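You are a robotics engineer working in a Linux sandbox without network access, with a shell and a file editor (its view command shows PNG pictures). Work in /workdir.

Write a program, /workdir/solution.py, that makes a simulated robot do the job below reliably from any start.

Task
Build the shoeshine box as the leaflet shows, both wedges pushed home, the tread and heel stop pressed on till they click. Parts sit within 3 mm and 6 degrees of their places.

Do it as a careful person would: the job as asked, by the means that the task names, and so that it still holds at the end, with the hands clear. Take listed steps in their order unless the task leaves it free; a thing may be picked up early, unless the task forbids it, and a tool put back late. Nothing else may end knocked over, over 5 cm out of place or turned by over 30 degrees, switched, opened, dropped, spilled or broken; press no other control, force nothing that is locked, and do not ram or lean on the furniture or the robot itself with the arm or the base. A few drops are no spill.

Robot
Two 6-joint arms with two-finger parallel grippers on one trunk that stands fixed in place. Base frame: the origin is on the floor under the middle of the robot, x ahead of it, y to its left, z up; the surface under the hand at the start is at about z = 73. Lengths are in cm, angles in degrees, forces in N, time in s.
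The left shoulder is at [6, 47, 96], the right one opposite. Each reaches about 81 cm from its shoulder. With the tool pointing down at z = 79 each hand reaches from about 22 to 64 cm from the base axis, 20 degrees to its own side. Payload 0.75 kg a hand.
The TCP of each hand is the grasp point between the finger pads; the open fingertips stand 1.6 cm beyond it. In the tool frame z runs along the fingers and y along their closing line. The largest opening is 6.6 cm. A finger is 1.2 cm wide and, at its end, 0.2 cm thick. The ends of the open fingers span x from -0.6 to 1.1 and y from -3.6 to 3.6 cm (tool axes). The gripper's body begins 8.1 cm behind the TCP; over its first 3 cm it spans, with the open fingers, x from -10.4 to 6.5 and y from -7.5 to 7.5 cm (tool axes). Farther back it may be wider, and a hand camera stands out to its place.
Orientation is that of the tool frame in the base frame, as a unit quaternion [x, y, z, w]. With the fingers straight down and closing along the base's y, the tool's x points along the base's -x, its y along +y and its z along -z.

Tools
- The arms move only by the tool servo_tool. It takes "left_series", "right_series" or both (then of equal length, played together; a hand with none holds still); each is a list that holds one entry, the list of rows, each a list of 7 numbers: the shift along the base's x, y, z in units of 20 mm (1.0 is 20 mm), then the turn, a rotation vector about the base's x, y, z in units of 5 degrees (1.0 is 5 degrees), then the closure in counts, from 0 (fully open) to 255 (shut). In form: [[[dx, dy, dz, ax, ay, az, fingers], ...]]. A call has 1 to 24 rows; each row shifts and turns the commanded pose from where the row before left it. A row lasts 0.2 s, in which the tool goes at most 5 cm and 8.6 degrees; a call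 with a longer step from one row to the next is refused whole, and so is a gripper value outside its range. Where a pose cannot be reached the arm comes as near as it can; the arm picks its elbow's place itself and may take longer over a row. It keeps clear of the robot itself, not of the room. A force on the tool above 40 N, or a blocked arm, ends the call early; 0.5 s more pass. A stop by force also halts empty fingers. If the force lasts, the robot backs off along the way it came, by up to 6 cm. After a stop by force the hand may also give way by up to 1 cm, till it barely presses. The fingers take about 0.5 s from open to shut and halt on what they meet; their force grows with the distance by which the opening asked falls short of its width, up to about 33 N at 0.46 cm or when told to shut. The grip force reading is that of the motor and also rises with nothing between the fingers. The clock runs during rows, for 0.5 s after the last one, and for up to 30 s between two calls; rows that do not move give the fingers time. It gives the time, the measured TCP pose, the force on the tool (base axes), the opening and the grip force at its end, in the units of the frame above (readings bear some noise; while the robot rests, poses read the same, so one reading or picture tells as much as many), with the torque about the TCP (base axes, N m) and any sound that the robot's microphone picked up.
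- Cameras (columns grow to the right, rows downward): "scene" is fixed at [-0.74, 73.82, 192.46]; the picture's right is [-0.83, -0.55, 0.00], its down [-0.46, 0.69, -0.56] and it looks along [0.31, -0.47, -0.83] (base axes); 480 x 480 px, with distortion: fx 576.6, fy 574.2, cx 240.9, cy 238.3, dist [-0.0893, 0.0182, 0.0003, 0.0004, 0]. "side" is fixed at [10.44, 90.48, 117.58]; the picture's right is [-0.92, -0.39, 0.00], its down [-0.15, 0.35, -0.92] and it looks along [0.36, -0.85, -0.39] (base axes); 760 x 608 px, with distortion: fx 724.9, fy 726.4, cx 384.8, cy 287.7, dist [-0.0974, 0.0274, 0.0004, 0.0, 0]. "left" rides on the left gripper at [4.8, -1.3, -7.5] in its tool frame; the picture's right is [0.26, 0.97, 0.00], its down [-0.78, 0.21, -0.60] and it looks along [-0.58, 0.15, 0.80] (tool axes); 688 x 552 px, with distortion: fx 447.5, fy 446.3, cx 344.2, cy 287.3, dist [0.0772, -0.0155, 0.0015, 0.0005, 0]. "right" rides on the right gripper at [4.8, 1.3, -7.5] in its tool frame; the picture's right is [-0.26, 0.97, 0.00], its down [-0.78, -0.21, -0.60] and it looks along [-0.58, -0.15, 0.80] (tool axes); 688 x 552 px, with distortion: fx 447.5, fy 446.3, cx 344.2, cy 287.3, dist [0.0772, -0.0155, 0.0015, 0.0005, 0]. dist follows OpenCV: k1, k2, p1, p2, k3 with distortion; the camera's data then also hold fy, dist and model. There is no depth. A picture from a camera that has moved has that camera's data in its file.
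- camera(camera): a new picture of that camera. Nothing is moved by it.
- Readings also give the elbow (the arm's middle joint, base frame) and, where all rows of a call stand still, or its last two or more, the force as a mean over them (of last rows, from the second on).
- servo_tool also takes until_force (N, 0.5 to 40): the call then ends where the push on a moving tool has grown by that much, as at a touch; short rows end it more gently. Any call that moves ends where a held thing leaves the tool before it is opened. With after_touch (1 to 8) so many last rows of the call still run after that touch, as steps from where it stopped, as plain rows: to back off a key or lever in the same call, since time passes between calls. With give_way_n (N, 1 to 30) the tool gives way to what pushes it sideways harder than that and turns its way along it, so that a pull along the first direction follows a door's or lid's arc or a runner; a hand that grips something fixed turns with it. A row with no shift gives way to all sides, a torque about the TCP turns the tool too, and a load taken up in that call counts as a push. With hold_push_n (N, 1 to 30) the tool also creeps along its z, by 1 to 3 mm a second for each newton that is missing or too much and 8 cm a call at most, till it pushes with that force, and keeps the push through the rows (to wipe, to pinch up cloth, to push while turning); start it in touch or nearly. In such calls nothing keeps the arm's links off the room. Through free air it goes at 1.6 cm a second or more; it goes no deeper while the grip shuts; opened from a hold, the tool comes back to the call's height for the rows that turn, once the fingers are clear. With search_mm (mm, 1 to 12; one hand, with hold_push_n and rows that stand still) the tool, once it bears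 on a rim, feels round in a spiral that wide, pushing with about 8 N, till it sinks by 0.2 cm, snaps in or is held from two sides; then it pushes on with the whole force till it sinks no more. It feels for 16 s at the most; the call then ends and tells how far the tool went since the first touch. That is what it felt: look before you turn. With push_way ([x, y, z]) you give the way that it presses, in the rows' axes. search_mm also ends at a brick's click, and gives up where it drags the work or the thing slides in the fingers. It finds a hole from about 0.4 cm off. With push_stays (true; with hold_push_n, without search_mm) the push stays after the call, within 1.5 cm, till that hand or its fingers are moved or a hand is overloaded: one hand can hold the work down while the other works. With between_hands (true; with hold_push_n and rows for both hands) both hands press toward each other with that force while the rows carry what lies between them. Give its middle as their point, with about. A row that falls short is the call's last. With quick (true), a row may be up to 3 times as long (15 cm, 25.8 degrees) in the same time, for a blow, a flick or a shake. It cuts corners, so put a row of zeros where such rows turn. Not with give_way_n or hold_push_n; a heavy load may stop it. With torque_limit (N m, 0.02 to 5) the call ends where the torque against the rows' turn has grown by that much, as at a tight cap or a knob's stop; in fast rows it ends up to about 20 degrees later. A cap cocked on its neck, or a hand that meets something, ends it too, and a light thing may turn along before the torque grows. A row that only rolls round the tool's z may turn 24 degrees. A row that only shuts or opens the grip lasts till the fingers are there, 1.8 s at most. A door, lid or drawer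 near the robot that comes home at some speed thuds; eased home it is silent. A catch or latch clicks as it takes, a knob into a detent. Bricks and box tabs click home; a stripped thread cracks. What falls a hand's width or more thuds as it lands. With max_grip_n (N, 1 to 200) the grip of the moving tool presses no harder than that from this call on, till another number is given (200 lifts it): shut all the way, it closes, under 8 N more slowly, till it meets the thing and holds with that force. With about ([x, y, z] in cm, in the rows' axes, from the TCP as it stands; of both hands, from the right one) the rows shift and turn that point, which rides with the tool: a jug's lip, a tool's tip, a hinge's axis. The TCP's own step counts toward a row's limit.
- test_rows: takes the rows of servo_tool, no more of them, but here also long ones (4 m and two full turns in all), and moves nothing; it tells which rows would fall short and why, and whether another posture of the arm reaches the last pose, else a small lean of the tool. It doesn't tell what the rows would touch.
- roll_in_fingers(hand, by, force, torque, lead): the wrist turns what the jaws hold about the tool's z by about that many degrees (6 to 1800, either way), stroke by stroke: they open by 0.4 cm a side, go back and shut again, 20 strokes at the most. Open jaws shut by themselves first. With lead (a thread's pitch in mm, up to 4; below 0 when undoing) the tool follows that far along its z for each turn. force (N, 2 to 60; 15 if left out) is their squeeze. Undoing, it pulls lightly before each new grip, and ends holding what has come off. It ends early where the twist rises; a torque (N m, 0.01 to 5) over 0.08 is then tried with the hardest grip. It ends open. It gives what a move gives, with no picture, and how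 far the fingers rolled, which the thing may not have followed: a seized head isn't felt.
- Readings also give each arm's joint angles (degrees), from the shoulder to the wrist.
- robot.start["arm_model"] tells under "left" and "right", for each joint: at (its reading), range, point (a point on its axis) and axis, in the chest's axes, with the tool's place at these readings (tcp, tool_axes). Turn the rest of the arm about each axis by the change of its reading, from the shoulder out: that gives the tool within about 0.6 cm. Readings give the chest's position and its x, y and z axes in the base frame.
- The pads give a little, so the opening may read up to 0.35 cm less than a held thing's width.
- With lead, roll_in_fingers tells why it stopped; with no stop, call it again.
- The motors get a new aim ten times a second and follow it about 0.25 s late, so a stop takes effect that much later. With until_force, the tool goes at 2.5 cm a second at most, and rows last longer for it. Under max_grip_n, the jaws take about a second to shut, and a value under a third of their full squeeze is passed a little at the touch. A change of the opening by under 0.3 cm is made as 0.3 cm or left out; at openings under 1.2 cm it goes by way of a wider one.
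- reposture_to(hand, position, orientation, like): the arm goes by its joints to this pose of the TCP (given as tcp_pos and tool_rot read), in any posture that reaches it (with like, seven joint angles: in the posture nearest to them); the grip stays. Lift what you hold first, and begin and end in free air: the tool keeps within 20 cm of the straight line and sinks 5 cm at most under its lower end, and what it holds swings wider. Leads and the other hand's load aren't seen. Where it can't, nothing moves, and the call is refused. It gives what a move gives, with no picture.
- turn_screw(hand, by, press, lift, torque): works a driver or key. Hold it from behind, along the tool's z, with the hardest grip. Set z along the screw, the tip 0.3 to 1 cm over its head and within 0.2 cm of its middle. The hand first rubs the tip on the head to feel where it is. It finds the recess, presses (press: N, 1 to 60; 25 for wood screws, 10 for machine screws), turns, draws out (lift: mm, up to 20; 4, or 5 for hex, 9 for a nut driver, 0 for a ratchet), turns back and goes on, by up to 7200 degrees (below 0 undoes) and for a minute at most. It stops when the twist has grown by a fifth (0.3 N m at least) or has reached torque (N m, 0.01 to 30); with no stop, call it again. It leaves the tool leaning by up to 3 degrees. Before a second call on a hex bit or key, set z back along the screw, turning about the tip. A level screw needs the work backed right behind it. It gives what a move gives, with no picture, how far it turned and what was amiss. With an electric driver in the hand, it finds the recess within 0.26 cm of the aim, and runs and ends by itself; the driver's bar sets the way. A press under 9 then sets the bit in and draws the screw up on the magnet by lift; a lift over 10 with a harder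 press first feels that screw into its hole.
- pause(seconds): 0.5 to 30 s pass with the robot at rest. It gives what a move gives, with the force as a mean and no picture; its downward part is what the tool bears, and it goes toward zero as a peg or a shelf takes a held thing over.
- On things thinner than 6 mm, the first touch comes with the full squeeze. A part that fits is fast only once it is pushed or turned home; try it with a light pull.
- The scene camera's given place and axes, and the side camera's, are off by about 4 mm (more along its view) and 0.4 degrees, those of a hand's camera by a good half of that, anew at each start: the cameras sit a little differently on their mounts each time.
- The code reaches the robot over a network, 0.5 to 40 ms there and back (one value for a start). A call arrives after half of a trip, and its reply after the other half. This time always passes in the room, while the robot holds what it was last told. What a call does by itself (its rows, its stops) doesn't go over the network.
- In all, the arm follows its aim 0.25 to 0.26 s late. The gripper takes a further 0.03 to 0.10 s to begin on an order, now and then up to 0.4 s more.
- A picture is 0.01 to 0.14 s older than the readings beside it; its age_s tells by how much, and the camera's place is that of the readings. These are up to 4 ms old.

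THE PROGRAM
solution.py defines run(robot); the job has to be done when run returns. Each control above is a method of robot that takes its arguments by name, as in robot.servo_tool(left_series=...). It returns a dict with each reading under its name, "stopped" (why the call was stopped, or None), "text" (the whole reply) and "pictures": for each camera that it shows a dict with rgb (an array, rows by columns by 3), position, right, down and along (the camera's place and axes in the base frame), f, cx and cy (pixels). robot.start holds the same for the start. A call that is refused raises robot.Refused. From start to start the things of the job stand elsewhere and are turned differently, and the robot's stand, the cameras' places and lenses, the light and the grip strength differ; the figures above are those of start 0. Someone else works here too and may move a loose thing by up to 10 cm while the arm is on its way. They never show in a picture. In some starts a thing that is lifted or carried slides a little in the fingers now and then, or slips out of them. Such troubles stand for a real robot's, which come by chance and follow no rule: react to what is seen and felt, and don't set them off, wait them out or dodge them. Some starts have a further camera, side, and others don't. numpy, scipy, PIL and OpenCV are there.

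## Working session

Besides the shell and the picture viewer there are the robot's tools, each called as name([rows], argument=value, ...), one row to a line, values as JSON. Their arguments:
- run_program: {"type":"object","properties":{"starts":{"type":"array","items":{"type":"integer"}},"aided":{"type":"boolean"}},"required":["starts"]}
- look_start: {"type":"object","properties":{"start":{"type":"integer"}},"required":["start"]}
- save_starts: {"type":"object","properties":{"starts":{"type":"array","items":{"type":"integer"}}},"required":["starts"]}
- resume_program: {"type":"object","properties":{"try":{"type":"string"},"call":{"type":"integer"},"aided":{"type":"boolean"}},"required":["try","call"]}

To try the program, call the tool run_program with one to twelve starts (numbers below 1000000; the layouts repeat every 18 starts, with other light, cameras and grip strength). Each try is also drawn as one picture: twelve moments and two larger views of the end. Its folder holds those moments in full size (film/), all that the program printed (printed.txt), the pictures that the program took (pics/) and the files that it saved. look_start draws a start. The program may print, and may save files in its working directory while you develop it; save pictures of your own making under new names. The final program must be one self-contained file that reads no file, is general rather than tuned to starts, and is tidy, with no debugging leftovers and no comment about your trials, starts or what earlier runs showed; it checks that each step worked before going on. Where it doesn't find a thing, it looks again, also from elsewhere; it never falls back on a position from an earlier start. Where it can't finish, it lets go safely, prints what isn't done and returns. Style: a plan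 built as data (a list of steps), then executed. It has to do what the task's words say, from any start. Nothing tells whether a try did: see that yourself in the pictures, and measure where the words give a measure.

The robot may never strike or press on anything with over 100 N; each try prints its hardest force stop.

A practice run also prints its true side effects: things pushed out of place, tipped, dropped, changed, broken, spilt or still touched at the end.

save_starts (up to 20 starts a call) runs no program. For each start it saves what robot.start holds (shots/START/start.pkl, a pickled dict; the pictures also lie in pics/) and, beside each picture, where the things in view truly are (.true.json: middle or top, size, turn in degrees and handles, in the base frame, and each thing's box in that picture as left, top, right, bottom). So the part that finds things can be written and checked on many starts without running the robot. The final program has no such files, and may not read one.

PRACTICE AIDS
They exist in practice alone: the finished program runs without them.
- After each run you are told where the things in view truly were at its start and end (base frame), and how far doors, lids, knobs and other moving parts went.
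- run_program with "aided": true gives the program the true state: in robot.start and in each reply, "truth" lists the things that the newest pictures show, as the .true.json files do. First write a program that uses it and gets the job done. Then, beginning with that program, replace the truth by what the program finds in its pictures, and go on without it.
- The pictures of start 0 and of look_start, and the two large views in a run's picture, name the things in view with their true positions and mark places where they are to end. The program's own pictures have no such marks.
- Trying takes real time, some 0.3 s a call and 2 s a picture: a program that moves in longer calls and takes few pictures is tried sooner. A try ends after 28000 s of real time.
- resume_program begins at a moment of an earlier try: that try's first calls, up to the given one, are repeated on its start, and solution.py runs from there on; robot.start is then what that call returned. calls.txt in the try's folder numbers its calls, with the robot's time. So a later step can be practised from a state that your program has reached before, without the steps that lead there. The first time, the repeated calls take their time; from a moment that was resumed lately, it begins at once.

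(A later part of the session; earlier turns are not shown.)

```bash
cd /workdir && cat src/55_making_room.py
```

```text
# ---------------------------------------------------------------- moving loose parts about

AWKWARD, EASY_ENOUGH, HARD, HOPELESS, EXTRA_MOVE = 8, 16, 32, 90, 10
PUT_DOWN = {
    END: [(0, 0, 0, 4), (90, 0, 0, 8)], SIDE: [(0, 0, 0, 0), (90, 0, 0, 8)], DIVIDER: [(0, 0, 0, 0), (90, 0, 0, 8)],
    **dict.fromkeys((BRIDGE, FOOTREST), [(0, 0, 0, 0)] * 4 + [(0, 55, 0, 6), (0, -55, 0, 6)]),
    WEDGE: [(0, 0, 0, 0)] * 4 + [(roll, tilt, 0, 3) for roll in (0, 90, -90) for tilt in (-20, 20)],
    PILLAR: [(0, 0, 0, 0), (90, 0, 0, 5)],
    TREAD: [(0, 0, 0, 3)] * 2 + [(0, 0, -72, 6), (0, 0, 72, 6)],
    HEEL: [(90, 0, 0, 0), (90, 22, 0, 2), (180, 0, 0, 0)],
}
cheapness = itemgetter(0)


def transfer_costs(shop, arm, kind, pose, shifts, things, choices=None):
    """For each grasp, the cost of holding a part in a pose, and the twin of that pose in which it is least."""
    poses = pose @ kind.twins
    costs = hold_costs(shop.scene, arm, choices or GRASPS[kind], poses, shifts, things)
    return costs.min(0), poses[costs.argmin(0)]


@dataclass
class Transfer:
    """A way to move a part: the poses in which the grasp takes it and gives it."""
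    cost: float = np.inf
    arm: Arm = None
    grasp: Grasp = None
    start: np.ndarray = None
    end: np.ndarray = None


def best_transfer(shop, part, pose, shifts, around=None):
    """The cheapest way to bring a part to a pose, with these things around."""
    kind, best = part.kind, Transfer()
    around = shop.scene.but(part) if around is None else around
    legs = ((part.pose, [LIFT * Z], around + [part]), (pose, shifts, around + [Thing(kind, pose)]))
    for arm in shop.arms:
        rough = sum(transfer_costs(shop, arm, kind, p, s, None)[0] for p, s, _ in legs) + [g.cost for g in GRASPS[kind]]
        choices = [GRASPS[kind][k] for k in np.argsort(rough)[:2400 // len(kind.twins)] if rough[k] < best.cost]
        if choices:
            (taking, starts), (giving, ends) = (transfer_costs(shop, arm, kind, *leg, choices) for leg in legs)
            costs = taking + giving + [grasp.cost for grasp in choices]
            g = costs.argmin()
            if costs[g] < best.cost:
                best = Transfer(costs[g], arm, choices[g], starts[g], ends[g])
    return best


def rename(arm, end, pose):
    """Counts the held part as that twin of itself which has this pose where it would have had the end pose."""
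    twin = inverse(end) @ pose
    arm.held.pose, arm.grasp = arm.held.pose @ twin, arm.grasp @ twin


def pick_up(shop, part, transfer, pose):
    """Takes a part, so that the transfer ends with it in this pose."""
    part.pose = transfer.start
    note(" grasp", transfer.arm.side, part.kind.name, transfer.cost, transfer.grasp.width, (transfer.start @ transfer.grasp.pose)[:3, 2], (transfer.end @ transfer.grasp.pose)[:3, 2], transfer.arm.solve(transfer.end @ transfer.grasp.pose))
    shop.take(transfer.arm, part, transfer.grasp)
    rename(transfer.arm, transfer.end, pose)


def best_relay(shop, part, pose, shifts):
    """The cheapest way for one hand to pass a board to the other in the air, which then brings it to a pose.

    Returns the whole cost and the two transfers.
    """
    kind, around, random = part.kind, shop.scene.but(part), np.random.default_rng(0)
    airs = frame(Rotation.random(3000, random).as_matrix(), random.uniform((30, -12, 88), (46, 18, 104), (3000, 3)))
    airs, own, best = airs @ frame(place=-kind.middle), [grasp.cost for grasp in GRASPS[kind]], (np.inf, None, None)

    def options(arm, there, passing):
        costs, twins = transfer_costs(shop, arm, kind, there, passing, around + [Thing(kind, there)])
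        kept = np.argsort(costs + own)[:20]
        choices = [GRASPS[kind][g] for g in kept]
        return choices, twins[kept], hold_costs(shop.scene, arm, choices, airs, []) + (costs + own)[kept]

    def sweep(arm, tool):
        """The arm's postures as the hand comes or leaves, and what they cost."""
        q = arm.solve(np.array([backed(tool, far, 0) for far in (0, 4.5, STANDOFF)]))
        return q, strain(q).max()

    for giver, taker in (shop.arms, shop.arms[::-1]):
        (gives, starts, first), (takes, ends, second) = options(giver, part.pose, [LIFT * Z]), options(taker, pose, shifts)
        costs = np.nan_to_num(first[:, :, None] + second[:, None], nan=np.inf, posinf=np.inf) + EXTRA_MOVE
        for k, g, t in zip(*np.unravel_index(np.argsort(costs, None)[:600], costs.shape)):
            if not costs[k, g, t] < best[0]:
                break
            (one, strained), (two, more) = sweep(giver, airs[k] @ gives[g].pose), sweep(taker, airs[k] @ takes[t].pose)
            cost = costs[k, g, t] + strained + more
            if (cost < best[0] and ball_gap(bulk(giver, one), np.vstack(bulk(taker, two))).min() > 0.5
                    and shop.scene.gaps(specks(carry(airs[k], kind.skin)), around) > 3.5
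                    and min(shop.scene.room(a, q, WIDEST, around).min() for a, q in ((giver, one), (taker, two))) > 2):
                best = (cost, Transfer(cost, giver, gives[g], starts[g], airs[k]),
                        Transfer(cost, taker, takes[t], airs[k], ends[t]))
    return best


def relay(shop, part, first, second, pose):
    pick_up(shop, part, first, first.end)
    note(" relay", second.arm.side, second.grasp.width, first.end[:3, 3], (first.end @ second.grasp.pose)[:3, 2], second.arm.solve(first.end @ second.grasp.pose), second.arm.solve(second.end @ second.grasp.pose))
    shop.hand_over(first.arm, first.end, second.grasp)
    rename(second.arm, second.end, pose)


def gap_between(things, others):
    skin = np.vstack([thing.skin for thing in things])
    return min((other.distance(skin).min() for other in others), default=np.inf)


def free_places(shop, part):
    """Poses in which a part can be let go safely and out of the way, the poses that it settles into, and costs.

    The table of put-downs gives the roll that it settles into, its tilts from that about x and y, and a cost.
    """
    kind, random, count = part.kind, np.random.default_rng(0), 12000
    others = shop.scene.but(part) + [ghost for ghost in shop.reserved if ghost.kind is not kind]
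    ways = PUT_DOWN.get(kind, [(0, 0, 0, 0)])
    rests = np.array([[kind.resting(turn(Y, y) @ turn(X, roll + x)), kind.resting(turn(X, roll))]
                      for roll, x, y, _ in ways])
    picks, some_yaws = random.integers(len(ways), size=count), 90 * random.integers(0, 4, count)
    spots = at(*random.uniform((23, -50), (62, 45), (count, 2)).T, 0,
               np.where(np.arange(count) % 2, random.uniform(0, 360, count), some_yaws))
    poses, settled, dislike = spots @ rests[picks, 0], spots @ rests[picks, 1], np.array(ways)[picks, 3]
    points = carry(settled, np.vstack([kind.skin[::len(kind.skin) // 20 + 1], kind.hull[::len(kind.hull) // 24 + 1]]))
    plan, surroundings = table_plan(others), shop.scene.surroundings
    gap = plan(points).min(1)
    kept = np.flatnonzero((gap > 1.3) & (table_plan([], surroundings.top)(points).min(1) > 0.3))[:500]
    points = carry(settled[kept], np.vstack([kind.skin, (kind.skin + kind.middle) / 2]))
    gap[kept] = plan(points).min(1)
    kept = kept[(gap[kept] > 1.3) & (surroundings.distance(points).min(1) > 1)]
    stands = [Thing(kind, tray.pose @ at(-4.5, -4, 2.4, yaw)) for tray in shop.scene.of(TRAY) if kind is TREAD
              for yaw in (0, 20, 70, 90, 110, 160)]
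    own = np.reshape([thing.pose for thing in stands + shop.reserved if thing.kind is kind and gap_between(
        [thing], [other for other in others if other.kind is not TRAY]) > 0.7], (-1, 4, 4))
    return (np.vstack([poses[kept], own]), np.vstack([settled[kept], own]),
            np.r_[dislike[kept] + 1.2 * np.maximum(4 - gap[kept], 0), np.zeros(len(own))])


def rough_costs(shop, kind, places, leg):
    """For each place, about what it costs to move a part between there and the pose of a leg."""
    totals = [np.full(len(places), np.inf)]
    for arm in shop.arms:
        costs = transfer_costs(shop, arm, kind, *leg)[0] + [grasp.cost for grasp in GRASPS[kind]]
        kept = [g for g in np.argsort(costs)[:70] if np.isfinite(costs[g])]
        for twin in kind.twins[::len(kind.twins) // 8 + 1] if kept and len(places) else ():
            held = hold_costs(shop.scene, arm, [GRASPS[kind][g] for g in kept], places @ twin, [])
            totals.append((held + costs[kept]).min(1))
    return np.min(totals, 0)


def detour_costs(shop, kind, places, settled, costs, leg):
    """For each place, the cost of bringing a part from there to the pose of a leg, with up to two more stops."""
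    def table(arm, poses):
        return np.array([transfer_costs(shop, arm, kind, pose, [3 * Z], leg[2] + [Thing(kind, pose)])[0]
                         for pose in poses])

    own = np.array([grasp.cost for grasp in GRASPS[kind]])
    taking = np.array([table(arm, settled) + own for arm in shop.arms])
    giving, tilted = taking - own, (places != settled).any((1, 2))
    if tilted.any():
        giving[:, tilted] = [table(arm, places[tilted]) for arm in shop.arms]
    onward = last = np.array([transfer_costs(shop, arm, kind, *leg)[0] for arm in shop.arms])
    for _ in range(2):
        rests = (taking + onward[:, None]).min((0, 2))
        onward = np.minimum(last, (giving + (EXTRA_MOVE + costs + rests)[:, None]).min(1))
    return (taking + onward[:, None]).min((0, 2))


def best_stop(shop, part, pose, shifts, then, waiting):
    """The best place to put a part down, such that it can be brought from there to a pose with things then around.

    It is kept away from the waiting parts. Returns the whole cost, the transfer there, and the poses in which
    the part is let go and settles.
    """
    kind, (places, settled, costs) = part.kind, free_places(shop, part)
    if waiting and len(places):
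        costs = costs + 2 * np.maximum(6 - table_plan(waiting)(carry(settled, kind.hull)).min(1), 0)
    firsts = costs + rough_costs(shop, kind, places, (part.pose, [LIFT * Z], shop.scene.things))

    def search(seconds, exact):
        best, rough = (np.inf, None, None, None), firsts + seconds
        for tries in range(min(len(places), 100)):
            k = rough.argmin()
            if not rough[k] < best[0] - 1 or (tries > 24 and best[1]):
                break
            first = best_transfer(shop, part, places[k], [3 * Z])
            if first.arm:
                whole = costs[k] + first.cost + exact(Thing(kind, settled[k]), seconds[k])
                best = min(best, (whole, first, places[k], settled[k]), key=cheapness)
            unlike = np.abs(places - places[k])[:, :3].max((1, 2))
            rough += 3 * (unlike < 1.2) + (unlike < 5) * (not first.arm)
            rough[k] = np.inf
        return best

    leg = (pose, shifts, then)
    straight = search(rough_costs(shop, kind, settled, leg), lambda there, _: best_transfer(shop, there, *leg).cost)
    if straight[0] < HARD or np.isinf(firsts).all():
        return straight
    rarity = np.unique(places[:, 2, :3].round(2), axis=0, return_inverse=True, return_counts=True)
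    some = np.argsort(np.random.default_rng(0).random(len(places)) * rarity[2][rarity[1].ravel()] * (1 + costs))[:130]
    detours = np.full(len(places), HOPELESS - 30.0)
    detours[some] = np.minimum(detour_costs(shop, kind, places[some], settled[some], costs[some], leg), detours[some])
    roundabout = search(detours, lambda there, cost: cost + min(taking_cost(shop, there, then), 30))
    return min(straight, roundabout, key=cheapness)


def put_away(shop, arm):
    """Sets down what an arm holds, on the best free place that it reaches with the grasp that it has."""
    part, scene = arm.held, shop.scene
    places, _, cramped = free_places(shop, part)
    poses, cramped = (places[:, None] @ part.kind.twins).reshape(-1, 4, 4), np.repeat(cramped, len(part.kind.twins))
    held, far = [arm.hold], np.linalg.norm(poses[:, :3, 3] - part.middle, axis=1)
    costs = hold_costs(scene, arm, held, poses, [])[:, 0] + cramped + far / 10
    some = np.argsort(costs)[:100]
    costs = costs[some] + hold_costs(scene, arm, held, poses[some], [], scene.but(part))[:, 0]
    if np.isinf(costs.min(initial=np.inf)):
        raise Trouble(f"there is no place to put the {part.kind.name} down")
    shop.set_down(arm, poses[some[costs.argmin()]])


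def empty_hands(shop, but=None):
    for arm in shop.arms:
        if arm.held and arm is not but:
            put_away(shop, arm)


def first_touch(part, point, way):
    line = point - np.arange(part.kind.reach, 0, -0.05)[:, None] * way
    return line[np.argmax(part.distance(line) < 0.05)]


def best_rake(shop, part):
    """The best way to slide a part into the open, by a push from behind or with the fingertips on top of it.

    Returns the arm, its pose at the touch, the way it comes, the shift, and the small parts that are in the way.
    """
    small = [other for other in shop.loose(*SMALL_KINDS) if other is not part and other not in lying_on(shop, part)]
    solid, firm = shop.scene.but(part, *small, *lying_on(shop, part)), table_plan([], shop.scene.surroundings.top)
    across = part.pose[:3, 1] if abs(part.pose[2, 1]) < 0.7 else part.pose[:3, 2]
    ways = turn(Z, np.arange(0, 360, 90 if part.kind.reach > 5 else 30)) @ unit(across * (1, 1, 0))
    options, best = [], (np.inf,)

    def meets(moved, others):
        return gap_between(moved, others) < min(0.5, gap_between([part], others) - 0.2)

    for way, far in itertools.product(ways, (1.5, 2.2, 3, 4.5, 6, 9, 13)):
        moved = [Thing(part.kind, shifted(part.pose, way * far * k / 3)) for k in (1, 2, 3)]
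        if not meets(moved, solid) and firm(moved[-1].middle) > min(2, firm(part.middle) - 0.4):
            hit = [other for other in small if meets(moved, [other])]
            around = solid + [other for other in small if other not in hit]
            short = Thing(part.kind, shifted(part.pose, way * (far - 0.6)))
            after = max(taking_cost(shop, there, around) for there in (short, moved[-1]))
            lengthwise = part.kind.reach > 5 and abs(way @ across) < 0.3
            options.append((after + far / 3 + 4 * len(hit) + 4 * lengthwise, way, far, hit))
    for cost, way, far, hit in sorted(options, key=cheapness):
        touches = [(first_touch(part, np.r_[part.middle[:2], part.skin[:, 2].min() + 0.6], way), way, 0)]
        if part.kind.reach > 5 and np.ptp(part.skin[:, 2]) < 2:
            touches.append((first_touch(part, part.middle, -Z), -Z, 5))
        for arm, (point, coming, dislike) in itertools.product(shop.arms, touches):
            if cost + dislike < best[0]:
                poke, pose = best_poke(shop.scene, arm, part, point, coming, way * far)
                best = min(best, (cost + dislike + poke, arm, pose, coming, way * far, hit), key=cheapness)
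    return best[1:]


def rake(shop, part, arm, pose, coming, shift):
    note(" rake", part.kind.name, arm.side, coming, shift)
    rig, start, riders = shop.rig, shifted(pose, -1.2 * coming), lying_on(shop, part)
    pressed, stroke = shifted(pose, 0.3 * coming * Z), shift - 0.8 * coming[2] * unit(shift)
    rig.grip(arm, 0)
    shop.travel(arm, backed(start))
    rig.settle(arm, backed(start, 1.8), within=(0.15, 0.15, 0.3), tries=3)
    rig.settle(arm, start, within=(0.2, 0.2, 0.12), step=0.5, tries=3)
    path = [rig.line(arm, pressed, 0.3), rig.line(arm, shifted(pressed, stroke), 0.3, pressed)]
    rig.follow(arm, np.vstack(path), dwell=2)
    note("  raked", twist_to(shifted(pressed, shift), arm.tool), rig.reply[arm.side + "_wrist_force"])
    rig.slide(arm, shifted(arm.tool, -0.9 * coming), 0.4)
    rig.slide(arm, backed(arm.tool), 0.8)
    for thing in [part, *riders]:
        thing.pose = shifted(thing.pose, shift)


def lying_on(shop, thing):
    return [other for other in shop.loose() if other is not thing and other.middle[2] > thing.middle[2] + 0.2
            and gap_between([other], [thing]) < 0.3]


def taking_cost(shop, part, around):
    return min(transfer_costs(shop, arm, part.kind, part.pose, [LIFT * Z], around + [part])[0].min()
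               for arm in shop.arms)


def hindrance(shop, part, waiting):
    """A loose neighbour that keeps the hands from a part, if there is one."""
    near = [other for other in shop.loose(*SMALL_KINDS, FOOTREST, BRIDGE)
            if other not in (part, *waiting) and gap_between([other], [part]) < 8]
    near.sort(key=lambda other: gap_between([other], [part]) + other.kind.reach / 5)
    now, alone = (min(taking_cost(shop, part, shop.scene.but(part, *gone)), 30) for gone in ([], near))
    if alone > now - 1:
        return None
    without = [taking_cost(shop, part, shop.scene.but(part, other)) for other in near]
    return near[np.argmin(without)] if min(without) < now - 1 else max(
        near, key=lambda other: taking_cost(shop, part, shop.scene.but(part, *near) + [other]))


def loosen(shop, part, waiting=()):
    """Makes one move that helps the hands to get at a part: takes a neighbour away, or rakes the part out."""
    neighbour = hindrance(shop, part, waiting)
    suffices = neighbour and neighbour.kind.reach <= part.kind.reach and taking_cost(shop, part, []) < AWKWARD
    push = None if suffices else best_rake(shop, part)
    if push and not push[-1]:
        rake(shop, part, *push[:-1])
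        shop.inspect(part, 5)
    elif push or neighbour:
        move_aside(shop, push[-1][0] if push else neighbour, (*waiting, part))
    else:
        raise Trouble(f"no hand gets at the {part.kind.name}")


def draw_rack_out(shop, part):
    """Slides the rack a little, once at most, if a board in it stands too near the robot to be taken well."""
    rack = shop.scene.of(RACK)[0]
    way, riders = rack.pose[:3, 1], lying_on(shop, rack)
    shift = 3 * way
    if shop.rack_drawn or part not in riders or STAND.distance(part.skin).min() > 3.5:
        return
    moved, others = Thing(RACK, shifted(rack.pose, shift)), shop.scene.but(rack, *riders)
    cheek = carry(rack.pose, np.array([0, CHEEKS[-8][0], 2.2]))
    pokes = [(*best_poke(shop.scene, arm, rack, cheek, way, shift), arm) for arm in shop.arms]
    cost, pose, arm = min(pokes, key=cheapness)
    note(" rack", cost, gap_between([moved], others))
    if np.isfinite(cost) and gap_between([moved], others) > 0.2:
        shop.rack_drawn = True
        rake(shop, rack, arm, pose, way, shift)
        shop.inspect(part, 3)


def fetch(shop, part, pose, shifts, then=None, waiting=()):
    """Uncovers a part and moves it about till a hand holds it with a grasp that can bring it to a pose.

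    Given the things that will stand around then, the part is only put in a good place for that.
    """
    if part in waiting:
        raise Trouble(f"the {part.kind.name} is hemmed in")
    for other in lying_on(shop, part):
        move_aside(shop, other, (*waiting, part))
    shop.inspect(part)
    draw_rack_out(shop, part)
    for moves in range(7):
        direct = Transfer() if then else best_transfer(shop, part, pose, shifts)
        if direct.cost < EASY_ENOUGH:
            return pick_up(shop, part, direct, pose)
        cost, transfer, place, settled = best_stop(shop, part, pose, shifts, then or shop.scene.but(part), waiting)
        note(" direct", direct.cost, "stop", cost, place is not None and place[:3, 3])
        if part.kind in (END, SIDE, DIVIDER) and not then and cost > EASY_ENOUGH:
            whole, first, second = best_relay(shop, part, pose, shifts)
            note(" relaying", whole)
            if whole < min(direct.cost, cost + 4):
                return relay(shop, part, first, second, pose)
        if direct.cost < cost + 4:
            return pick_up(shop, part, direct, pose)
        if not transfer:
            loosen(shop, part, waiting)
            continue
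        pick_up(shop, part, transfer, place)
        shop.set_down(transfer.arm, place)
        part.pose = settled
        shop.inspect(part, 3)
        if then and (cost < HOPELESS or moves > 1):
            return None
    raise Trouble(f"no grasp takes the {part.kind.name} where it has to go")
```

```bash
cd /workdir && cat src/60_assembly.py
```

```text
# ---------------------------------------------------------------- the box and its joints

SEATS = {
    FLOOR: [at()],
    END: [at(-11.5, 0, 1.7, 90), at(11.5, 0, 1.7, 90)],
    SIDE: [at(0, -6.2, 1.7), at(0, 6.2, 1.7)],
    DIVIDER: [at(-3.8, 0, 1.7, 90), at(3.8, 0, 1.7, 90)],
    BRIDGE: [at(0, 0, 15.2)],
    WEDGE: [at(12, 0, 16.6, 180), at(-12, 0, 16.6)],
    PILLAR: [at(5, 0, 16.6), at(-5, 0, 16.6)],
    FOOTREST: [at(0, 0, 20.0)],
    TREAD: [at(5, 0, 21.2)],
    HEEL: [at(-7.6, 0, 21.2, 90)],
}


@dataclass
class Joint:
    """How a kind of part goes in: onto which kind, touching it where, and along which way of its own.

    Counted back along that way from the seat, it hovers at clear, meets its mate at entry and is let go at rest.
    """
    onto: Kind
    touches: list
    clear: float
    entry: float
    rest: float = 0.0
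    spare: float = 0.3
    way: np.ndarray = field(default_factory=lambda: -Z)


JOINTS = {
    END: Joint(FLOOR, [(3.5, 0, 0), (-3.5, 0, 0)], 3.2, 1.2),
    SIDE: Joint(END, [(11.5, 0, 3.5), (-11.5, 0, 3.5)], 9.0, 3.5),
    DIVIDER: Joint(SIDE, [(6.2, 0, 3.5), (-6.2, 0, 3.5)], 9.0, 3.5),
    BRIDGE: Joint(END, [(11.5, 0, 4.0), (-11.5, 0, 4.0)], 6.3, 4.2),
    WEDGE: Joint(END, [(0.5, 0, 0.5)], 4.7, 2.9, 0.4, 1.0, X),
    PILLAR: Joint(BRIDGE, [(0, 0, 0)], 3.1, 1.1),
    FOOTREST: Joint(PILLAR, [(5, 0, 0.5), (-5, 0, 0.5)], 4.3, 1.1),
    TREAD: Joint(FOOTREST, [(2.2, 0, 0), (-2.2, 0, 0)], 2.8, 0.8, spare=0.6),
    HEEL: Joint(FOOTREST, [(1.3, 0, 0), (-1.3, 0, 0)], 2.8, 0.8, spare=0.6),
}


def mates(shop, kind, seat):
    """For each touch of a part in this seat, the part of the box that it touches there."""
    built = [thing for thing in shop.box if thing.kind is JOINTS[kind].onto]
    return [min(built, key=lambda thing: np.linalg.norm(thing.seat[:3, 3] - point))
            for point in carry(seat, JOINTS[kind].touches)]


def target(shop, kind, seat):
    """The pose in which a part fits its mates as they truly stand."""
    touches, met = carry(seat, JOINTS[kind].touches), mates(shop, kind, seat)
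    frames = [mate.pose @ inverse(mate.seat) for mate in met]
    points = np.array([carry(pose, point) for pose, point in zip(frames, touches)])
    yaw = heading(frames[0])
    if met[0] is not met[-1]:
        is_now, should = (np.degrees(np.arctan2(*(p[0] - p[1])[1::-1])) for p in (points, touches))
        yaw = is_now - should
    return frame(place=points.mean(0)) @ at(yaw=yaw) @ frame(place=-touches.mean(0)) @ seat


def drawn_back(kind, pose, far):
    """A part's pose so far before its seat. One that slides in sideways is kept a little above its bed."""
    way = JOINTS[kind].way
    return pose @ frame(place=-far * way + (1 + way[2]) * np.clip(0.1 * (far - 0.3), 0, 0.25) * Z)


def approach(kind, pose):
    """Where a part that belongs in a pose is let go, and the shifts from there that it passes on the way."""
    joint = JOINTS[kind]
    rest, *before = (drawn_back(kind, pose, far) for far in (joint.rest, joint.entry, joint.clear))
    return rest, [stop[:3, 3] - rest[:3, 3] for stop in before]


def beside(kind, pose, goal):
    """How far each touch of a part lies from its place, in the part's axes."""
    return (carry(pose, JOINTS[kind].touches) - carry(goal, JOINTS[kind].touches)) @ goal[:3, :3]


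def sits(kind, off):
    joint = JOINTS[kind]
    return (np.abs(off) < 0.35 + np.abs(joint.way) * (joint.rest + joint.spare - 0.35)).all()


def seated(shop, seat):
    return next((thing for thing in shop.box if thing.seat is seat), None)


# ---------------------------------------------------------------- getting the floor to where both hands can work

def foreseen(shop, part):
    """Where a loose part will go, its shifts on the way, and the things that will stand around by then."""
    kind, earlier = part.kind, list(SEATS)[:list(SEATS).index(part.kind)]
    free = [shop.site @ seat for seat in SEATS[kind] if not seated(shop, seat)]
    alike = sorted(shop.loose(kind), key=lambda thing: -thing.middle[1])
    pose = sorted(free, key=lambda pose: -pose[1, 3])[min(alike.index(part), len(free) - 1)]
    built = [Thing(other, shop.site @ seat) for other in earlier for seat in SEATS[other]]
    return *approach(kind, pose), built + [thing for thing in shop.scene.but(part) if thing.kind not in earlier]


def move_aside(shop, part, waiting=()):
    note("move aside", part.kind.name, part.middle)
    fetch(shop, part, *foreseen(shop, part), waiting)


def drags(start, site):
    """Ways to slide the floor to a site, as equally many poses each: turning early, late, and either way round."""
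    steps, ways = np.linspace(0, 1, 13), []
    swing = wrapped(heading(site) - heading(start), 180)
    angles = [swing, swing - 180 * np.sign(swing)] if abs(swing) > 70 else [swing]
    for angle, early in itertools.product(angles, (0.5, 0.1, 0.9)):
        turned, moved = (np.interp(steps, (0, 0.5, 1), (0, share, 1)) for share in (early, 1 - early))
        places = start[:2, 3] + moved[:, None] * (site - start)[:2, 3]
        ways.append(at(*places.T, TABLE, heading(start) + turned * angle))
    return np.array(ways)


def best_drag(shop, way, things):
    """The cost, arm and grasp for sliding the floor along a way by the strip beyond a slot, and how far that goes."""
    best, own = (np.inf, None, None, 0), np.array([grasp.cost for grasp in STRIP_GRASPS])
    for arm in shop.arms:
        kept = np.argsort(hold_costs(shop.scene, arm, STRIP_GRASPS, way[:1], [], things)[0] + own)[:40]
        choices = [STRIP_GRASPS[g] for g in kept]
        along = np.maximum.accumulate(hold_costs(shop.scene, arm, choices, way[::2], [], things)) + own[kept]
        costs = (along + 3 * np.arange(len(along))[::-1, None])[2:]
        last, g = np.unravel_index(costs.argmin(), costs.shape)
        best = min(best, (costs[last, g], arm, choices[g], 2 * last + 5), key=cheapness)
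    return best


def bridge_lane(shop, site):
    """The best place for the bridge to wait, between the site and the robot."""
    fixed, x = table_plan(shop.scene.of(RACK, TRAY, SIDE)), max(27.3, shop.scene.surroundings.edge + 3.3)

    def cost(lane):
        hit = [part for part in shop.loose(*SMALL_KINDS, FOOTREST) if gap_between([part], [lane]) < 1]
        return (abs(lane.middle[1] - site[1, 3]) / 4 + 20 * max(1.5 - fixed(lane.skin).min(), 0)
                + sum(part.kind.reach / 2 for part in hit))

    return min((Thing(BRIDGE, at(x, y, TABLE, 90)) for y in site[1, 3] + np.arange(-12, 13)), key=cost)


def choose_site(shop, bother):
    """Picks the place for the box, for easy reach and with few parts in the way. Returns the floor's way there.

    The bother is the cost of moving the floor at all.
    """
    floor, surroundings = shop.needed(FLOOR)[0], shop.scene.surroundings
    solid = shop.scene.of(RACK, TRAY, SIDE, DIVIDER, END)
    fixed, rim, options = table_plan(solid), FLOOR.skin[FLOOR.skin[:, 2] > 1][::4], []
    loose = [(part.kind, part.skin[::len(part.kind.skin) // 40 + 1])
             for part in shop.loose(*SMALL_KINDS, BRIDGE, FOOTREST)]
    nearest = max(41, surroundings.edge + 16.8)
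    grid = itertools.product(np.arange(nearest, 50), np.arange(-4, 9), (86, 91, 96))
    for x, y, yaw in [(*floor.pose[:2, 3], heading(floor.pose) % 180), *grid]:
        ways = drags(floor.pose, at(x, y, TABLE, yaw))
        points = carry(ways, rim)
        tight = np.minimum(fixed(points), surroundings.distance(points) + 0.5).min(2)
        costs = (((x - 38) / 2.7) ** 2 + ((y - 2.5) / 2.7) ** 2 + ((yaw - 91) / 5) ** 2
                 + max(0.8 * (x - 43) - y, 0) ** 2 + 2 * np.maximum(2 - tight[:, -1], 0) ** 2
                 + bother * bool(options) + 0.1 * np.arange(len(ways))
                 + 40 * np.maximum(np.minimum(tight[:, 0] - 0.3, 1.0) - tight.min(1), 0))
        evicts = np.zeros(len(ways), bool)
        for kind, skin in loose:
            gaps = (np.abs(carry(inverse(ways), skin)[..., :2]) - FLOOR.half[:2]).max(-1).min(-1)
            crowded = (gaps.min(1) < np.minimum(gaps[:, 0] - 0.2, 0.8)) | (gaps[:, -1] < 1.2)
            if kind is BRIDGE:
                evicts = crowded = crowded | (np.abs(carry(inverse(ways[0, -1]), skin.mean(0))[:2]) < (19, 13.2)).all()
                into_lane = np.maximum(nearest - 9.7 - points[..., 0].min((1, 2)), 0)
                costs = costs + crowded * (2.5 + 40 * into_lane + 40 * (x < nearest))
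            costs = costs + 1.5 * crowded
        options += zip(costs, ways, evicts)
    best = (np.inf,)
    for cost, way, evicts in sorted(options, key=cheapness)[:25]:
        if cost < best[0] - 1:
            moves = apart(way[0], way[-1])[0] + apart(way[0], way[-1])[1] > 1.5
            best = min(best, (cost + (best_drag(shop, way, solid)[0] if moves else 0), way, evicts), key=cheapness)
    if np.isinf(best[0]):
        raise Trouble("no hand can drag the floor")
    cost, way, evicts = best
    shop.site = at(*way[-1, :2, 3], TABLE, heading(way[-1]) % 180)
    shop.reserved = [Thing(FLOOR, pose) for pose in way] + [bridge_lane(shop, shop.site)] * int(evicts)
    note("site", cost, shop.site[:2, 3], heading(shop.site), "from", floor.pose[:2, 3], heading(floor.pose), "to", heading(way[-1]), evicts)
    return way


def in_the_way(shop, cleared):
    """The next loose part that has to be moved before the floor goes to its site, if any."""
    swept, now = table_plan(shop.reserved[1:]), table_plan(shop.reserved[:1])
    for part in shop.loose(*SMALL_KINDS) + shop.loose(FOOTREST):
        gap = swept(part.skin).min()
        if gap < max(min(0.7, now(part.skin).min() - 0.3), 0.1):
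            return part
        if gap < 10 and part not in cleared and part.kind is not FOOTREST:
            cleared.append(part)
            later = taking_cost(shop, part, foreseen(shop, part)[2])
            if later > min(taking_cost(shop, part, shop.scene.but(part)), 30) + 3:
                return part
    bridge, evicted = shop.needed(BRIDGE)[0], shop.reserved[-1].kind is BRIDGE
    if evicted and (bridge not in cleared or table_plan(shop.reserved[1:-1])(bridge.skin).min() < 0.1):
        cleared.append(bridge)
        return bridge
    return None


def drag(shop, floor, way):
    cost, arm, grasp, count = best_drag(shop, way, shop.scene.but(floor))
    if np.isinf(cost):
        near = sorted(shop.loose(*SMALL_KINDS), key=lambda part: table_plan(shop.reserved)(part.middle))
        if not near:
            raise Trouble("no hand can drag the floor")
        return move_aside(shop, near[0])
    note(" drag", arm.side, cost, count, (floor.pose @ grasp.pose)[:3, 2:].T.ravel())
    shop.reach_for(arm, floor, grasp)
    tools = np.vstack([between(a, b, 0.6, 2) for a, b in zip(way, way[1:count])]) @ inverse(way[0]) @ arm.tool
    try:
        shop.rig.follow(arm, arm.solve(tools), dwell=2)
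        lag = (tools[-1] - arm.tool)[:3, 3] * (1, 1, 0)
        shop.rig.slide(arm, shifted(tools[-1], lag.clip(-2, 2)), 0.4)
        shop.rig.slide(arm, arm.tool)
    finally:
        shop.let_go(arm)
        floor.pose = at(*floor.pose[:2, 3], TABLE, heading(floor.pose))
    shop.inspect(floor, 7)


def lay_floor(shop):
    """Clears a site that both hands reach well and drags the floor there."""
    floor, bridge, cleared, bother = shop.needed(FLOOR)[0], shop.needed(BRIDGE)[0], [], 3
    empty_hands(shop)
    shop.inspect(floor)
    for _ in range(16):
        way = choose_site(shop, bother)
        if taking_cost(shop, bridge, []) > AWKWARD:
            shop.inspect(bridge)
            loosen(shop, bridge)
        elif part := in_the_way(shop, cleared):
            move_aside(shop, part)
        elif sum(apart(way[0], way[-1])) > 1.5:
            drag(shop, floor, way)
            bother *= 1.6
        else:
            floor.pose, floor.seat, shop.reserved = shop.site, SEATS[FLOOR][0], []
            return
    raise Trouble("the floor does not get to its site")


# ---------------------------------------------------------------- putting parts into their seats

DITHER = np.array([(0, 0), (0, 0), (1, 0), (-1, 0), (0, 1), (0, -1), (1, 1), (-1, -1), (1, -1), (-1, 1)]) * 0.1


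def measure_box(shop, views, own=(), groups=(), shift=0.25):
    """Measures the box as a whole, and then some of its parts each on its own."""
    whole = Group([thing for thing in shop.box if not any(thing in group.things for group in groups)],
                  lying(shift, 3 * shift, 0.05, 0.1))
    shop.measure(views, [whole, *groups])
    if shop.has_moved(views, whole, lying(1.5, 5, 0.01, 0.01)):
        shop.measure(views, [whole, *groups])
    if whole.support < 0.35:
        raise Trouble("the box is not where it was")
    singles = [Group([thing], lying(0.06, 0.4, 0.04, 0.3)) for thing in own]
    shop.measure(views, singles + [Group(g.things, g.spread / 3) for g in groups], 4)


class Insertion:
    """Guides the part that an arm holds into its seat, while the other hand watches."""

    def __init__(self, shop, arm, seat):
        self.shop, self.rig, self.arm, self.seat, self.part = shop, shop.rig, arm, seat, arm.held
        self.kind, self.joint, self.eye = arm.held.kind, JOINTS[arm.held.kind], shop.rig.other(arm)
        self.mates, self.aside = list(dict.fromkeys(mates(shop, self.kind, seat))), np.zeros(3)

    @property
    def goal(self):
        return target(self.shop, self.kind, self.seat)

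    @property
    def tip(self):
        return carry(self.part.pose, np.mean(self.joint.touches, 0))

    @property
    def lefts(self):
        """How far each touch of the part still is from its place."""
        return -beside(self.kind, self.part.pose, self.goal) @ self.joint.way

    @property
    def left(self):
        return self.lefts.mean()

    @property
    def off(self):
        """How far the part's touches lie beside their way."""
        return beside(self.kind, self.part.pose, drawn_back(self.kind, self.goal, self.left))

    def tool_at(self, far):
        return drawn_back(self.kind, self.goal, far) @ frame(place=self.aside) @ inverse(self.arm.grasp)

    def hover(self, far):
        return self.tool_at(far)

    def dip(self):
        """Goes a little way into the mouth, and deeper if that leaves a doubt. Says whether the part has gone in."""
        for depth, surely_out, surely_in in ((0.5, 0.12, 0.33), (0.78, 0.45, 0.45)):
            self.rig.slide(self.arm, self.tool_at(self.joint.entry - depth), 0.2)
            sunk = self.joint.entry - self.left
            note("  dip", depth, sunk)
            if not surely_out < sunk < surely_in:
                return sunk >= surely_in

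    def draw_back(self, far):
        self.rig.slide(self.arm, shifted(self.arm.tool, (self.left - far) * self.goal[:3, :3] @ self.joint.way), 0.5)

    def watch(self, views, count, shift):
        shop, arm = self.shop, self.arm
        shop.check_grip(arm)
        mouth = carry(drawn_back(self.kind, self.goal, self.joint.entry), np.mean(self.joint.touches, 0))
        last = self.tool_at(self.joint.rest)
        views = shop.look(self.eye, [self.part, *self.mates], mouth, count, [*views, shop.picture(arm)],
                          spared=arm.solve(np.array([last, backed(last)])))
        held = shop.in_hand(arm, shift, 12 * shift)
        measure_box(shop, views, self.mates, [held], shift)
        if shop.has_slid(arm, views, held.support):
            measure_box(shop, views, self.mates, [shop.in_hand(arm, 0.1, 1.2)], shift)
        note("  seen", self.left, self.off.ravel())
        return views

    def astray(self, tool):
        """How far the part's touches lie beside where they would be with the tool in a pose."""
        off = beside(self.kind, self.part.pose, tool @ self.arm.grasp)
        return np.abs(off * (1 - np.abs(self.joint.way))).max()

    def enter(self):
        """Feels for the mouth of the joint, with a new look after each miss."""
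        arm, joint, near = self.arm, self.joint, self.joint.entry + 0.4
        views = self.watch([], 2, 0.22)
        self.rig.settle(arm, self.hover(joint.clear), self.tip, (0.15, 0.15, 0.3))
        for attempt, aside in enumerate(DITHER):
            self.aside = np.r_[aside, 0] if joint.way[2] else np.r_[0, aside]
            self.rig.settle(arm, self.hover(near), self.tip, (0.08, 0.08, 0.2), 0.8)
            earlier = [] if attempt else views
            self.watch([*earlier, self.shop.picture(self.eye)], 2 if attempt else 3, 0.12 if attempt else 0.08)
            if self.astray(self.hover(near)) > 0.06:
                self.rig.settle(arm, self.hover(near), self.tip, (0.05, 0.05, 0.2))
            note("  mouth", self.left, self.off.ravel())
            entered = self.dip()
            note("  pecked", self.left, self.off.ravel(), self.rig.reply[arm.side + "_wrist_force"])
            if entered and not self.caught() and self.push_in():
                return
            self.draw_back(near)
        raise Trouble(f"the {self.kind.name} does not go in")

    def caught(self):
        """Says whether a long part has gone in at one end only and swung in the fingers. That swing is taken back."""
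        if np.ptp(self.joint.touches, axis=0).max() < 9:
            return False
        self.watch([self.shop.picture(self.eye)], 0, 0.12)
        if np.ptp(self.lefts) < 0.35 or self.lefts.max() < self.joint.entry - 0.25:
            return False
        note("  CAUGHT", self.lefts)
        self.rig.slide(self.arm, self.tool_at(self.lefts.max()), 0.2)
        return True

    def push_in(self):
        """Pushes on in short steps, and says whether the part got to where it is let go."""
        stalls, rest = 0, self.joint.rest
        while self.left > rest + 0.06 and stalls < 2:
            before = self.left
            self.rig.slide(self.arm, self.tool_at(max(before - 0.9, rest - 0.25 - 0.2 * stalls)), 0.3)
            note("  pushed", self.left, self.off.ravel(), self.rig.reply[self.arm.side + "_wrist_force"])
            stalls += self.left > before - 0.1
        return self.left < rest + max(self.joint.spare, 0.4 * (self.joint.entry - rest))

    def run(self):
        """Puts the part in and lets it go. A hold that fails twice is not used again."""
        self.arm.tries += 1
        with self.shop.shunning(self.tool_at(self.joint.rest)) if self.arm.tries > 1 else nullcontext():
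            self.shop.travel(self.arm, self.hover(self.joint.clear))
            try:
                self.enter()
            except Trouble:
                self.draw_back(self.joint.clear)
                raise
        self.rig.slide(self.arm, self.arm.tool)
        self.part.seat = self.seat
        self.shop.let_go(self.arm)


class SlantedInsertion(Insertion):
    """An end board's tab has no lead-in across its thickness. So the board is held aslant, one edge of the tab
    is dipped into the slot and laid against its wall, and the board is raised upright along that wall."""

    SLANT, SLACK = 20, 0.33
    STOPS = [(0.2, 0.33, 1.0), (0.22, -0.1, 0.92), (0.4, -0.3, 0.75), (0.62, -0.45, 0.55)]

    def __init__(self, shop, arm, seat):
        super().__init__(shop, arm, seat)
        self.wall = min((1, -1), key=self.cost)

    def cost(self, wall):
        poses = np.array([self.slanted(wall, depth, self.SLACK, 1) for depth in (-2, 0.2)])
        costs = hold_costs(self.shop.scene, self.arm, [self.arm.hold], poses, [], self.shop.scene.but(self.part))
        return min(costs.max(), 2 * SHUNNED + strain(self.arm.solve(poses @ inverse(self.arm.grasp))).max())

    def slanted(self, wall, depth, slack, share):
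        """The board's pose with its tab so deep in the slot and so far from a wall, at a share of the whole slant."""
        over_wall = frame(turn(X, -wall * share * self.SLANT), self.aside + wall * (0.66 - slack) * Y)
        return self.goal @ over_wall @ at(0, -wall * 0.6, self.joint.entry - depth)

    def hover(self, far):
        return self.slanted(self.wall, self.joint.entry - far, self.SLACK, 1) @ inverse(self.arm.grasp)

    def dip(self):
        stops = [self.slanted(self.wall, *stop) @ inverse(self.arm.grasp) for stop in self.STOPS]
        self.rig.settle(self.arm, stops[0], self.tip, (0.15, 0.15, 0.08), 0.25, 2)
        note("  dipped", twist_to(stops[0] @ self.arm.grasp, self.part.pose))
        path = [self.rig.line(self.arm, end, 0.2, start) for start, end in zip(stops, stops[1:])]
        self.rig.follow(self.arm, np.vstack(path), dwell=2)
        return self.left < self.joint.entry - 0.2


def misfit(shop, part, count=2):
    """Looks at a part in the box, and returns for each of its touches how far that is from its place.

    If the part does not show, that is unknown, and the next look for it starts from its place.
    """
    joint, eye = JOINTS[part.kind], max(shop.arms, key=lambda arm: np.linalg.norm(arm.tool[:3, 3] - part.middle))
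    views = shop.look(eye, [part], part.middle, count, [shop.picture(arm) for arm in shop.arms])
    group = Group([part], spread(part.pose, 0.12 + 0.15 * np.abs(joint.way), np.full(3, 8 / max(part.kind.reach, 4))))
    measure_box(shop, views, groups=[group])
    goal = target(shop, part.kind, part.seat)
    off = beside(part.kind, part.pose, goal)
    note(" MISFIT", part.kind.name, off.ravel(), spin_of(goal[:3, :3].T @ part.pose[:3, :3]), group.support)
    if group.support < 0.42:
        part.pose, off = goal, off * np.nan
    return off


def mount(shop, kind, seat):
    """Takes a loose part of this kind and puts it into its seat."""
    pose, shifts = approach(kind, target(shop, kind, seat))
    arm = next((arm for arm in shop.arms if arm.held and arm.held.kind is kind and hold_costs(
        shop.scene, arm, [arm.hold], pose[None], shifts, shop.scene.but(arm.held)).max() < SHUNNED), None)
    empty_hands(shop, arm)
    if arm is None:
        part = min(shop.needed(kind), key=lambda thing: min(best_transfer(shop, thing, pose, shifts).cost, 50)
                   + 0.05 * np.linalg.norm(thing.middle - pose[:3, 3]))
        fetch(shop, part, pose, shifts)
        arm = next(arm for arm in shop.arms if arm.held)
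    part = arm.held
    (SlantedInsertion if kind is END else Insertion)(shop, arm, seat).run()
    if not sits(kind, misfit(shop, part)) and not sits(kind, misfit(shop, part, 3)):
        part.seat = None
        raise Trouble(f"the {kind.name} does not sit right")


def adopt(shop):
    """Counts those loose parts to the box that have fallen into their seats."""
    for kind, joint in JOINTS.items():
        for seat, part in itertools.product(SEATS[kind], shop.loose(kind)):
            if len(shop.built(joint.onto)) == joint.onto.count and not seated(shop, seat) and part.seat is None:
                goal = target(shop, kind, seat)
                pose = min(part.pose @ kind.twins, key=lambda twin: apart(twin, goal)[1])
                held = any(arm.held is part for arm in shop.arms)
                if not held and apart(pose, goal)[1] < 10 and sits(kind, beside(kind, pose, goal)):
                    part.pose, part.seat = pose, seat
```

```bash
cd /workdir && cat src/65_pressing.py src/70_plan.py; cat /tmp/d0.txt /tmp/d1.txt | cut -c200-500; timeout 60 python dev/final.py; awk 'length>120{print FNR": "$0}' solution.py
```

```text
# ---------------------------------------------------------------- pressing parts home

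TOPS = {TREAD: (0, 0, 0.8), HEEL: (0, 0, 1.4)}


@dataclass
class Push:
    """A hand that pushes a part along a way, from the pose in which it begins to."""
    arm: Arm
    part: Thing
    start: np.ndarray
    way: np.ndarray

    @property
    def gone(self):
        return (carry(self.arm.tool, TIP * Z) - carry(self.start, TIP * Z)) @ self.way


def lean_on(rig, pushes, forces, enough):
    """Pushes with both hands at once, with one force after the other, till that is enough; then eases off."""
    try:
        for force in forces:
            aims = {push.arm: [push.arm.aim_to_push(shifted(push.start, push.gone * push.way), force * push.way)] * 3
                    for push in pushes}
            short = rig.play(aims)
            note("  lean", force, [round(p.gone, 2) for p in pushes], [(carry(p.arm.tool, TIP * Z) - carry(p.start, TIP * Z)) for p in pushes], [rig.reply[p.arm.side + "_wrist_force"] for p in pushes], short)
            if short or enough():
                break
    finally:
        rig.play({push.arm: [push.arm.aim_for(push.arm.q)] * 3 for push in pushes})


def left_to_right(parts):
    return sorted(parts, key=lambda part: -part.middle[1])


def drive_wedges(shop):
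    """Takes a wedge in each hand and pushes both inward at once till they bind, so that the box stays put."""
    rig, wedges, pushes, travels = shop.rig, left_to_right(shop.built(WEDGE)), [], []
    choices = [grasp for grasp in GRASPS[WEDGE] if grasp.width == 1.0]
    for arm in shop.arms:
        shop.park(arm)
    try:
        for arm, wedge in zip(shop.arms, wedges):
            other, home = rig.other(arm), target(shop, WEDGE, wedge.seat)
            way = home[:3, 0]
            shift = ((home - wedge.pose)[:3, 3] @ way + 0.3) * way
            costs = hold_costs(shop.scene, arm, choices, wedge.pose[None], [shift], shop.scene.things)[0]
            postures = arm.solve(wedge.pose @ np.array([grasp.pose for grasp in choices]))
            costs[~(ball_gap(bulk(arm, postures), bulk(other, other.q)) > 3)] = np.inf
            if np.isinf(costs.min()):
                raise Trouble("no hand gets at the wedge")
            shop.reach_for(arm, wedge, choices[costs.argmin()])
            pushes.append(Push(arm, wedge, arm.tool, way))
            travels.append((home - wedge.pose)[:3, 3] @ way)
        note(" travels", travels)
        for push, travel in zip(pushes, travels):
            rig.slide(push.arm, shifted(push.start, max(travel, 0) * push.way), 0.2)
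        lean_on(rig, pushes, (2, 3, 4, 4, 4), lambda: sum(push.gone for push in pushes) > sum(travels) + 0.45)
    finally:
        for push in pushes:
            shop.let_go(push.arm)
    for wedge in wedges:
        wedge.home = misfit(shop, wedge)[0, 0] > -0.05
    if not all(wedge.home for wedge in wedges):
        raise Trouble("the wedges are not home")


def click_on(shop):
    """Presses on the tread and the heel stop at once with shut fingertips, so that the footrest stays level."""
    rig, parts, pushes, obstacle = shop.rig, left_to_right(shop.built(TREAD, HEEL)), [], None
    for arm, part in zip(shop.arms, parts):
        shop.park(arm)
        start = best_poke(shop.scene, arm, part, carry(part.pose, TOPS[part.kind]), -Z, -0.3 * Z, obstacle)[1]
        if start is None:
            raise Trouble(f"no fingertip gets at the {part.kind.name}")
        pushes.append(Push(arm, part, start, -Z))
        obstacle = bulk(arm, arm.solve(np.array([start, backed(start, 5.5)]))).reshape(-1, 4)
        note(" poke", arm.side, start[:3, 2], start[:3, 1], arm.solve(start))
    for push in pushes:
        rig.grip(push.arm, 0)
        shop.travel(push.arm, backed(push.start, 5.5), 0.5)
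    for push in pushes:
        rig.settle(push.arm, shifted(push.start, 0.6 * Z), within=(0.12, 0.12, 0.15), step=0.8)
    try:
        rig.play({push.arm: push.arm.aims_along(rig.line(push.arm, push.start, 0.2), 1) for push in pushes})
        lean_on(rig, pushes, (5, 10, 15, 20, 24, 28, 28, 31, 31, 34, 34, 37, 37, 40), lambda: rig.snaps >= len(parts))
    finally:
        rig.play({push.arm: push.arm.aims_along(rig.line(push.arm, shifted(push.start, Z), 0.4), 1) for push in pushes})
        for push in pushes:
            rig.slide(push.arm, backed(push.arm.tool), 0.8)
    for part in parts:
        part.home = misfit(shop, part)[:, 2].mean() < (0.2 if rig.snaps >= len(parts) else 0.03)
    if not all(part.home for part in parts):
        raise Trouble("the tread or the heel stop is not home")


# ---------------------------------------------------------------- the plan

@dataclass
class Step:
    name: str
    do: callable
    done: callable


def mounting(kind):
    return [Step(f"put in the {kind.name}" + f" no. {k + 1}" * (kind.count > 1),
                 lambda shop, seat=seat: mount(shop, kind, seat),
                 lambda shop, seat=seat: seated(shop, seat)) for k, seat in enumerate(SEATS[kind])]


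def pressing(name, do, *kinds):
    count = sum(kind.count for kind in kinds)
    return Step(name, do, lambda shop: sum(part.home for part in shop.built(*kinds)) == count)


PLAN = [
    Step("find the kit", Workshop.first_survey, lambda shop: shop.scene.surroundings),
    Step("lay the floor ready", lay_floor, lambda shop: shop.box),
    *mounting(END),
    *mounting(SIDE),
    *mounting(DIVIDER),
    *mounting(BRIDGE),
    *mounting(WEDGE),
    pressing("push the wedges home", drive_wedges, WEDGE),
    *mounting(PILLAR),
    *mounting(FOOTREST),
    *mounting(TREAD),
    *mounting(HEEL),
    pressing("press on the tread and the heel stop", click_on, TREAD, HEEL),
]
PATIENCE = 5


def execute(shop):
    """Does the first step that is not done, again and again. After trouble it takes stock and tries anew."""
    failures, last = dict.fromkeys([step.name for step in PLAN], 0), None
    while step := next((step for step in PLAN if not step.done(shop)), None):
        checkpoint(shop, step.name)
        try:
            if last and shop.scene.surroundings:
                shop.take_stock(getattr(last, "missing", None))
                adopt(shop)
            else:
                step.do(shop)
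            last = None
        except (Trouble, ValueError, IndexError, cv2.error) as trouble:
            print(f"{step.name}: {trouble}")
            note(traceback.format_exc(-4))
            failures[step.name], last = failures[step.name] + 1, trouble
            if failures[step.name] > PATIENCE:
                return


def withdraw(shop):
    """Puts down whatever is still held, and takes the hands away."""
    for arm in shop.arms * 2:
        with suppress(Trouble):
            if arm.held and not arm.slipped:
                put_away(shop, arm)
        with suppress(Trouble):
            shop.park(arm)


def run(robot):
    shop = Workshop(robot)
    try:
        execute(shop)
    finally:
        withdraw(shop)
    for step in PLAN:
        if not step.done(shop):
            print("not done:", step.name)
id 4, (inf|7), R:wedg 4, L:wedg 3, R:wedg 4, R:pill 1, R:pill 1, (inf|inf), RAKE foot, R:foot 3, R:trea 5, (inf|14), R:heel 5, R:heel 5
edg 3, R:pill 2, R:pill 0, (inf|inf), RAKE foot, R:foot 4, R:trea 6, (inf|8), R:heel 1, R:heel 5
.0, RAKE rack, L:side 3, L:divi 1, L:divi 1, L:brid 2, L:wedg 4, R:wedg 5, R:pill 2, R:pill 0, (inf|inf), RAKE foot top, R:foot 3, R:trea 5, R:heel 5
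R:pill 2, R:pill 0, R:foot 3, R:trea 5, R:heel 12
|8), R:foot 5, R:foot 2, R:trea 12, (inf|8), R:heel 1, R:heel 5
unused attr missing
153117 bytes 3051 lines; over 120: 1 over 130: 0
2139:         (gives, starts, first), (takes, ends, second) = options(giver, part.pose, [LIFT * Z]), options(taker, pose, shifts)
```

```bash
cd /workdir && python - <<'E'
exec(open('/tmp/ed.py').read())
sub('55','''        (gives, starts, first), (takes, ends, second) = options(giver, part.pose, [LIFT * Z]), options(taker, pose, shifts)
''','''        gives, starts, first = options(giver, part.pose, [LIFT * Z])
        takes, ends, second = options(taker, pose, shifts)
''')
E
timeout 60 python dev/final.py; bash dev/b.sh "PATIENCE=4\nDROPS={92:'SIDE',93:'DIVIDER',94:'END',95:'SIDE',96:'END',97:'DIVIDER'}"; cat dev/drop.py >> solution.py; python -c "import ast;ast.parse(open('solution.py').read())"
```

```text
unused attr missing
153121 bytes 3052 lines; over 120: 0 over 130: 0
```

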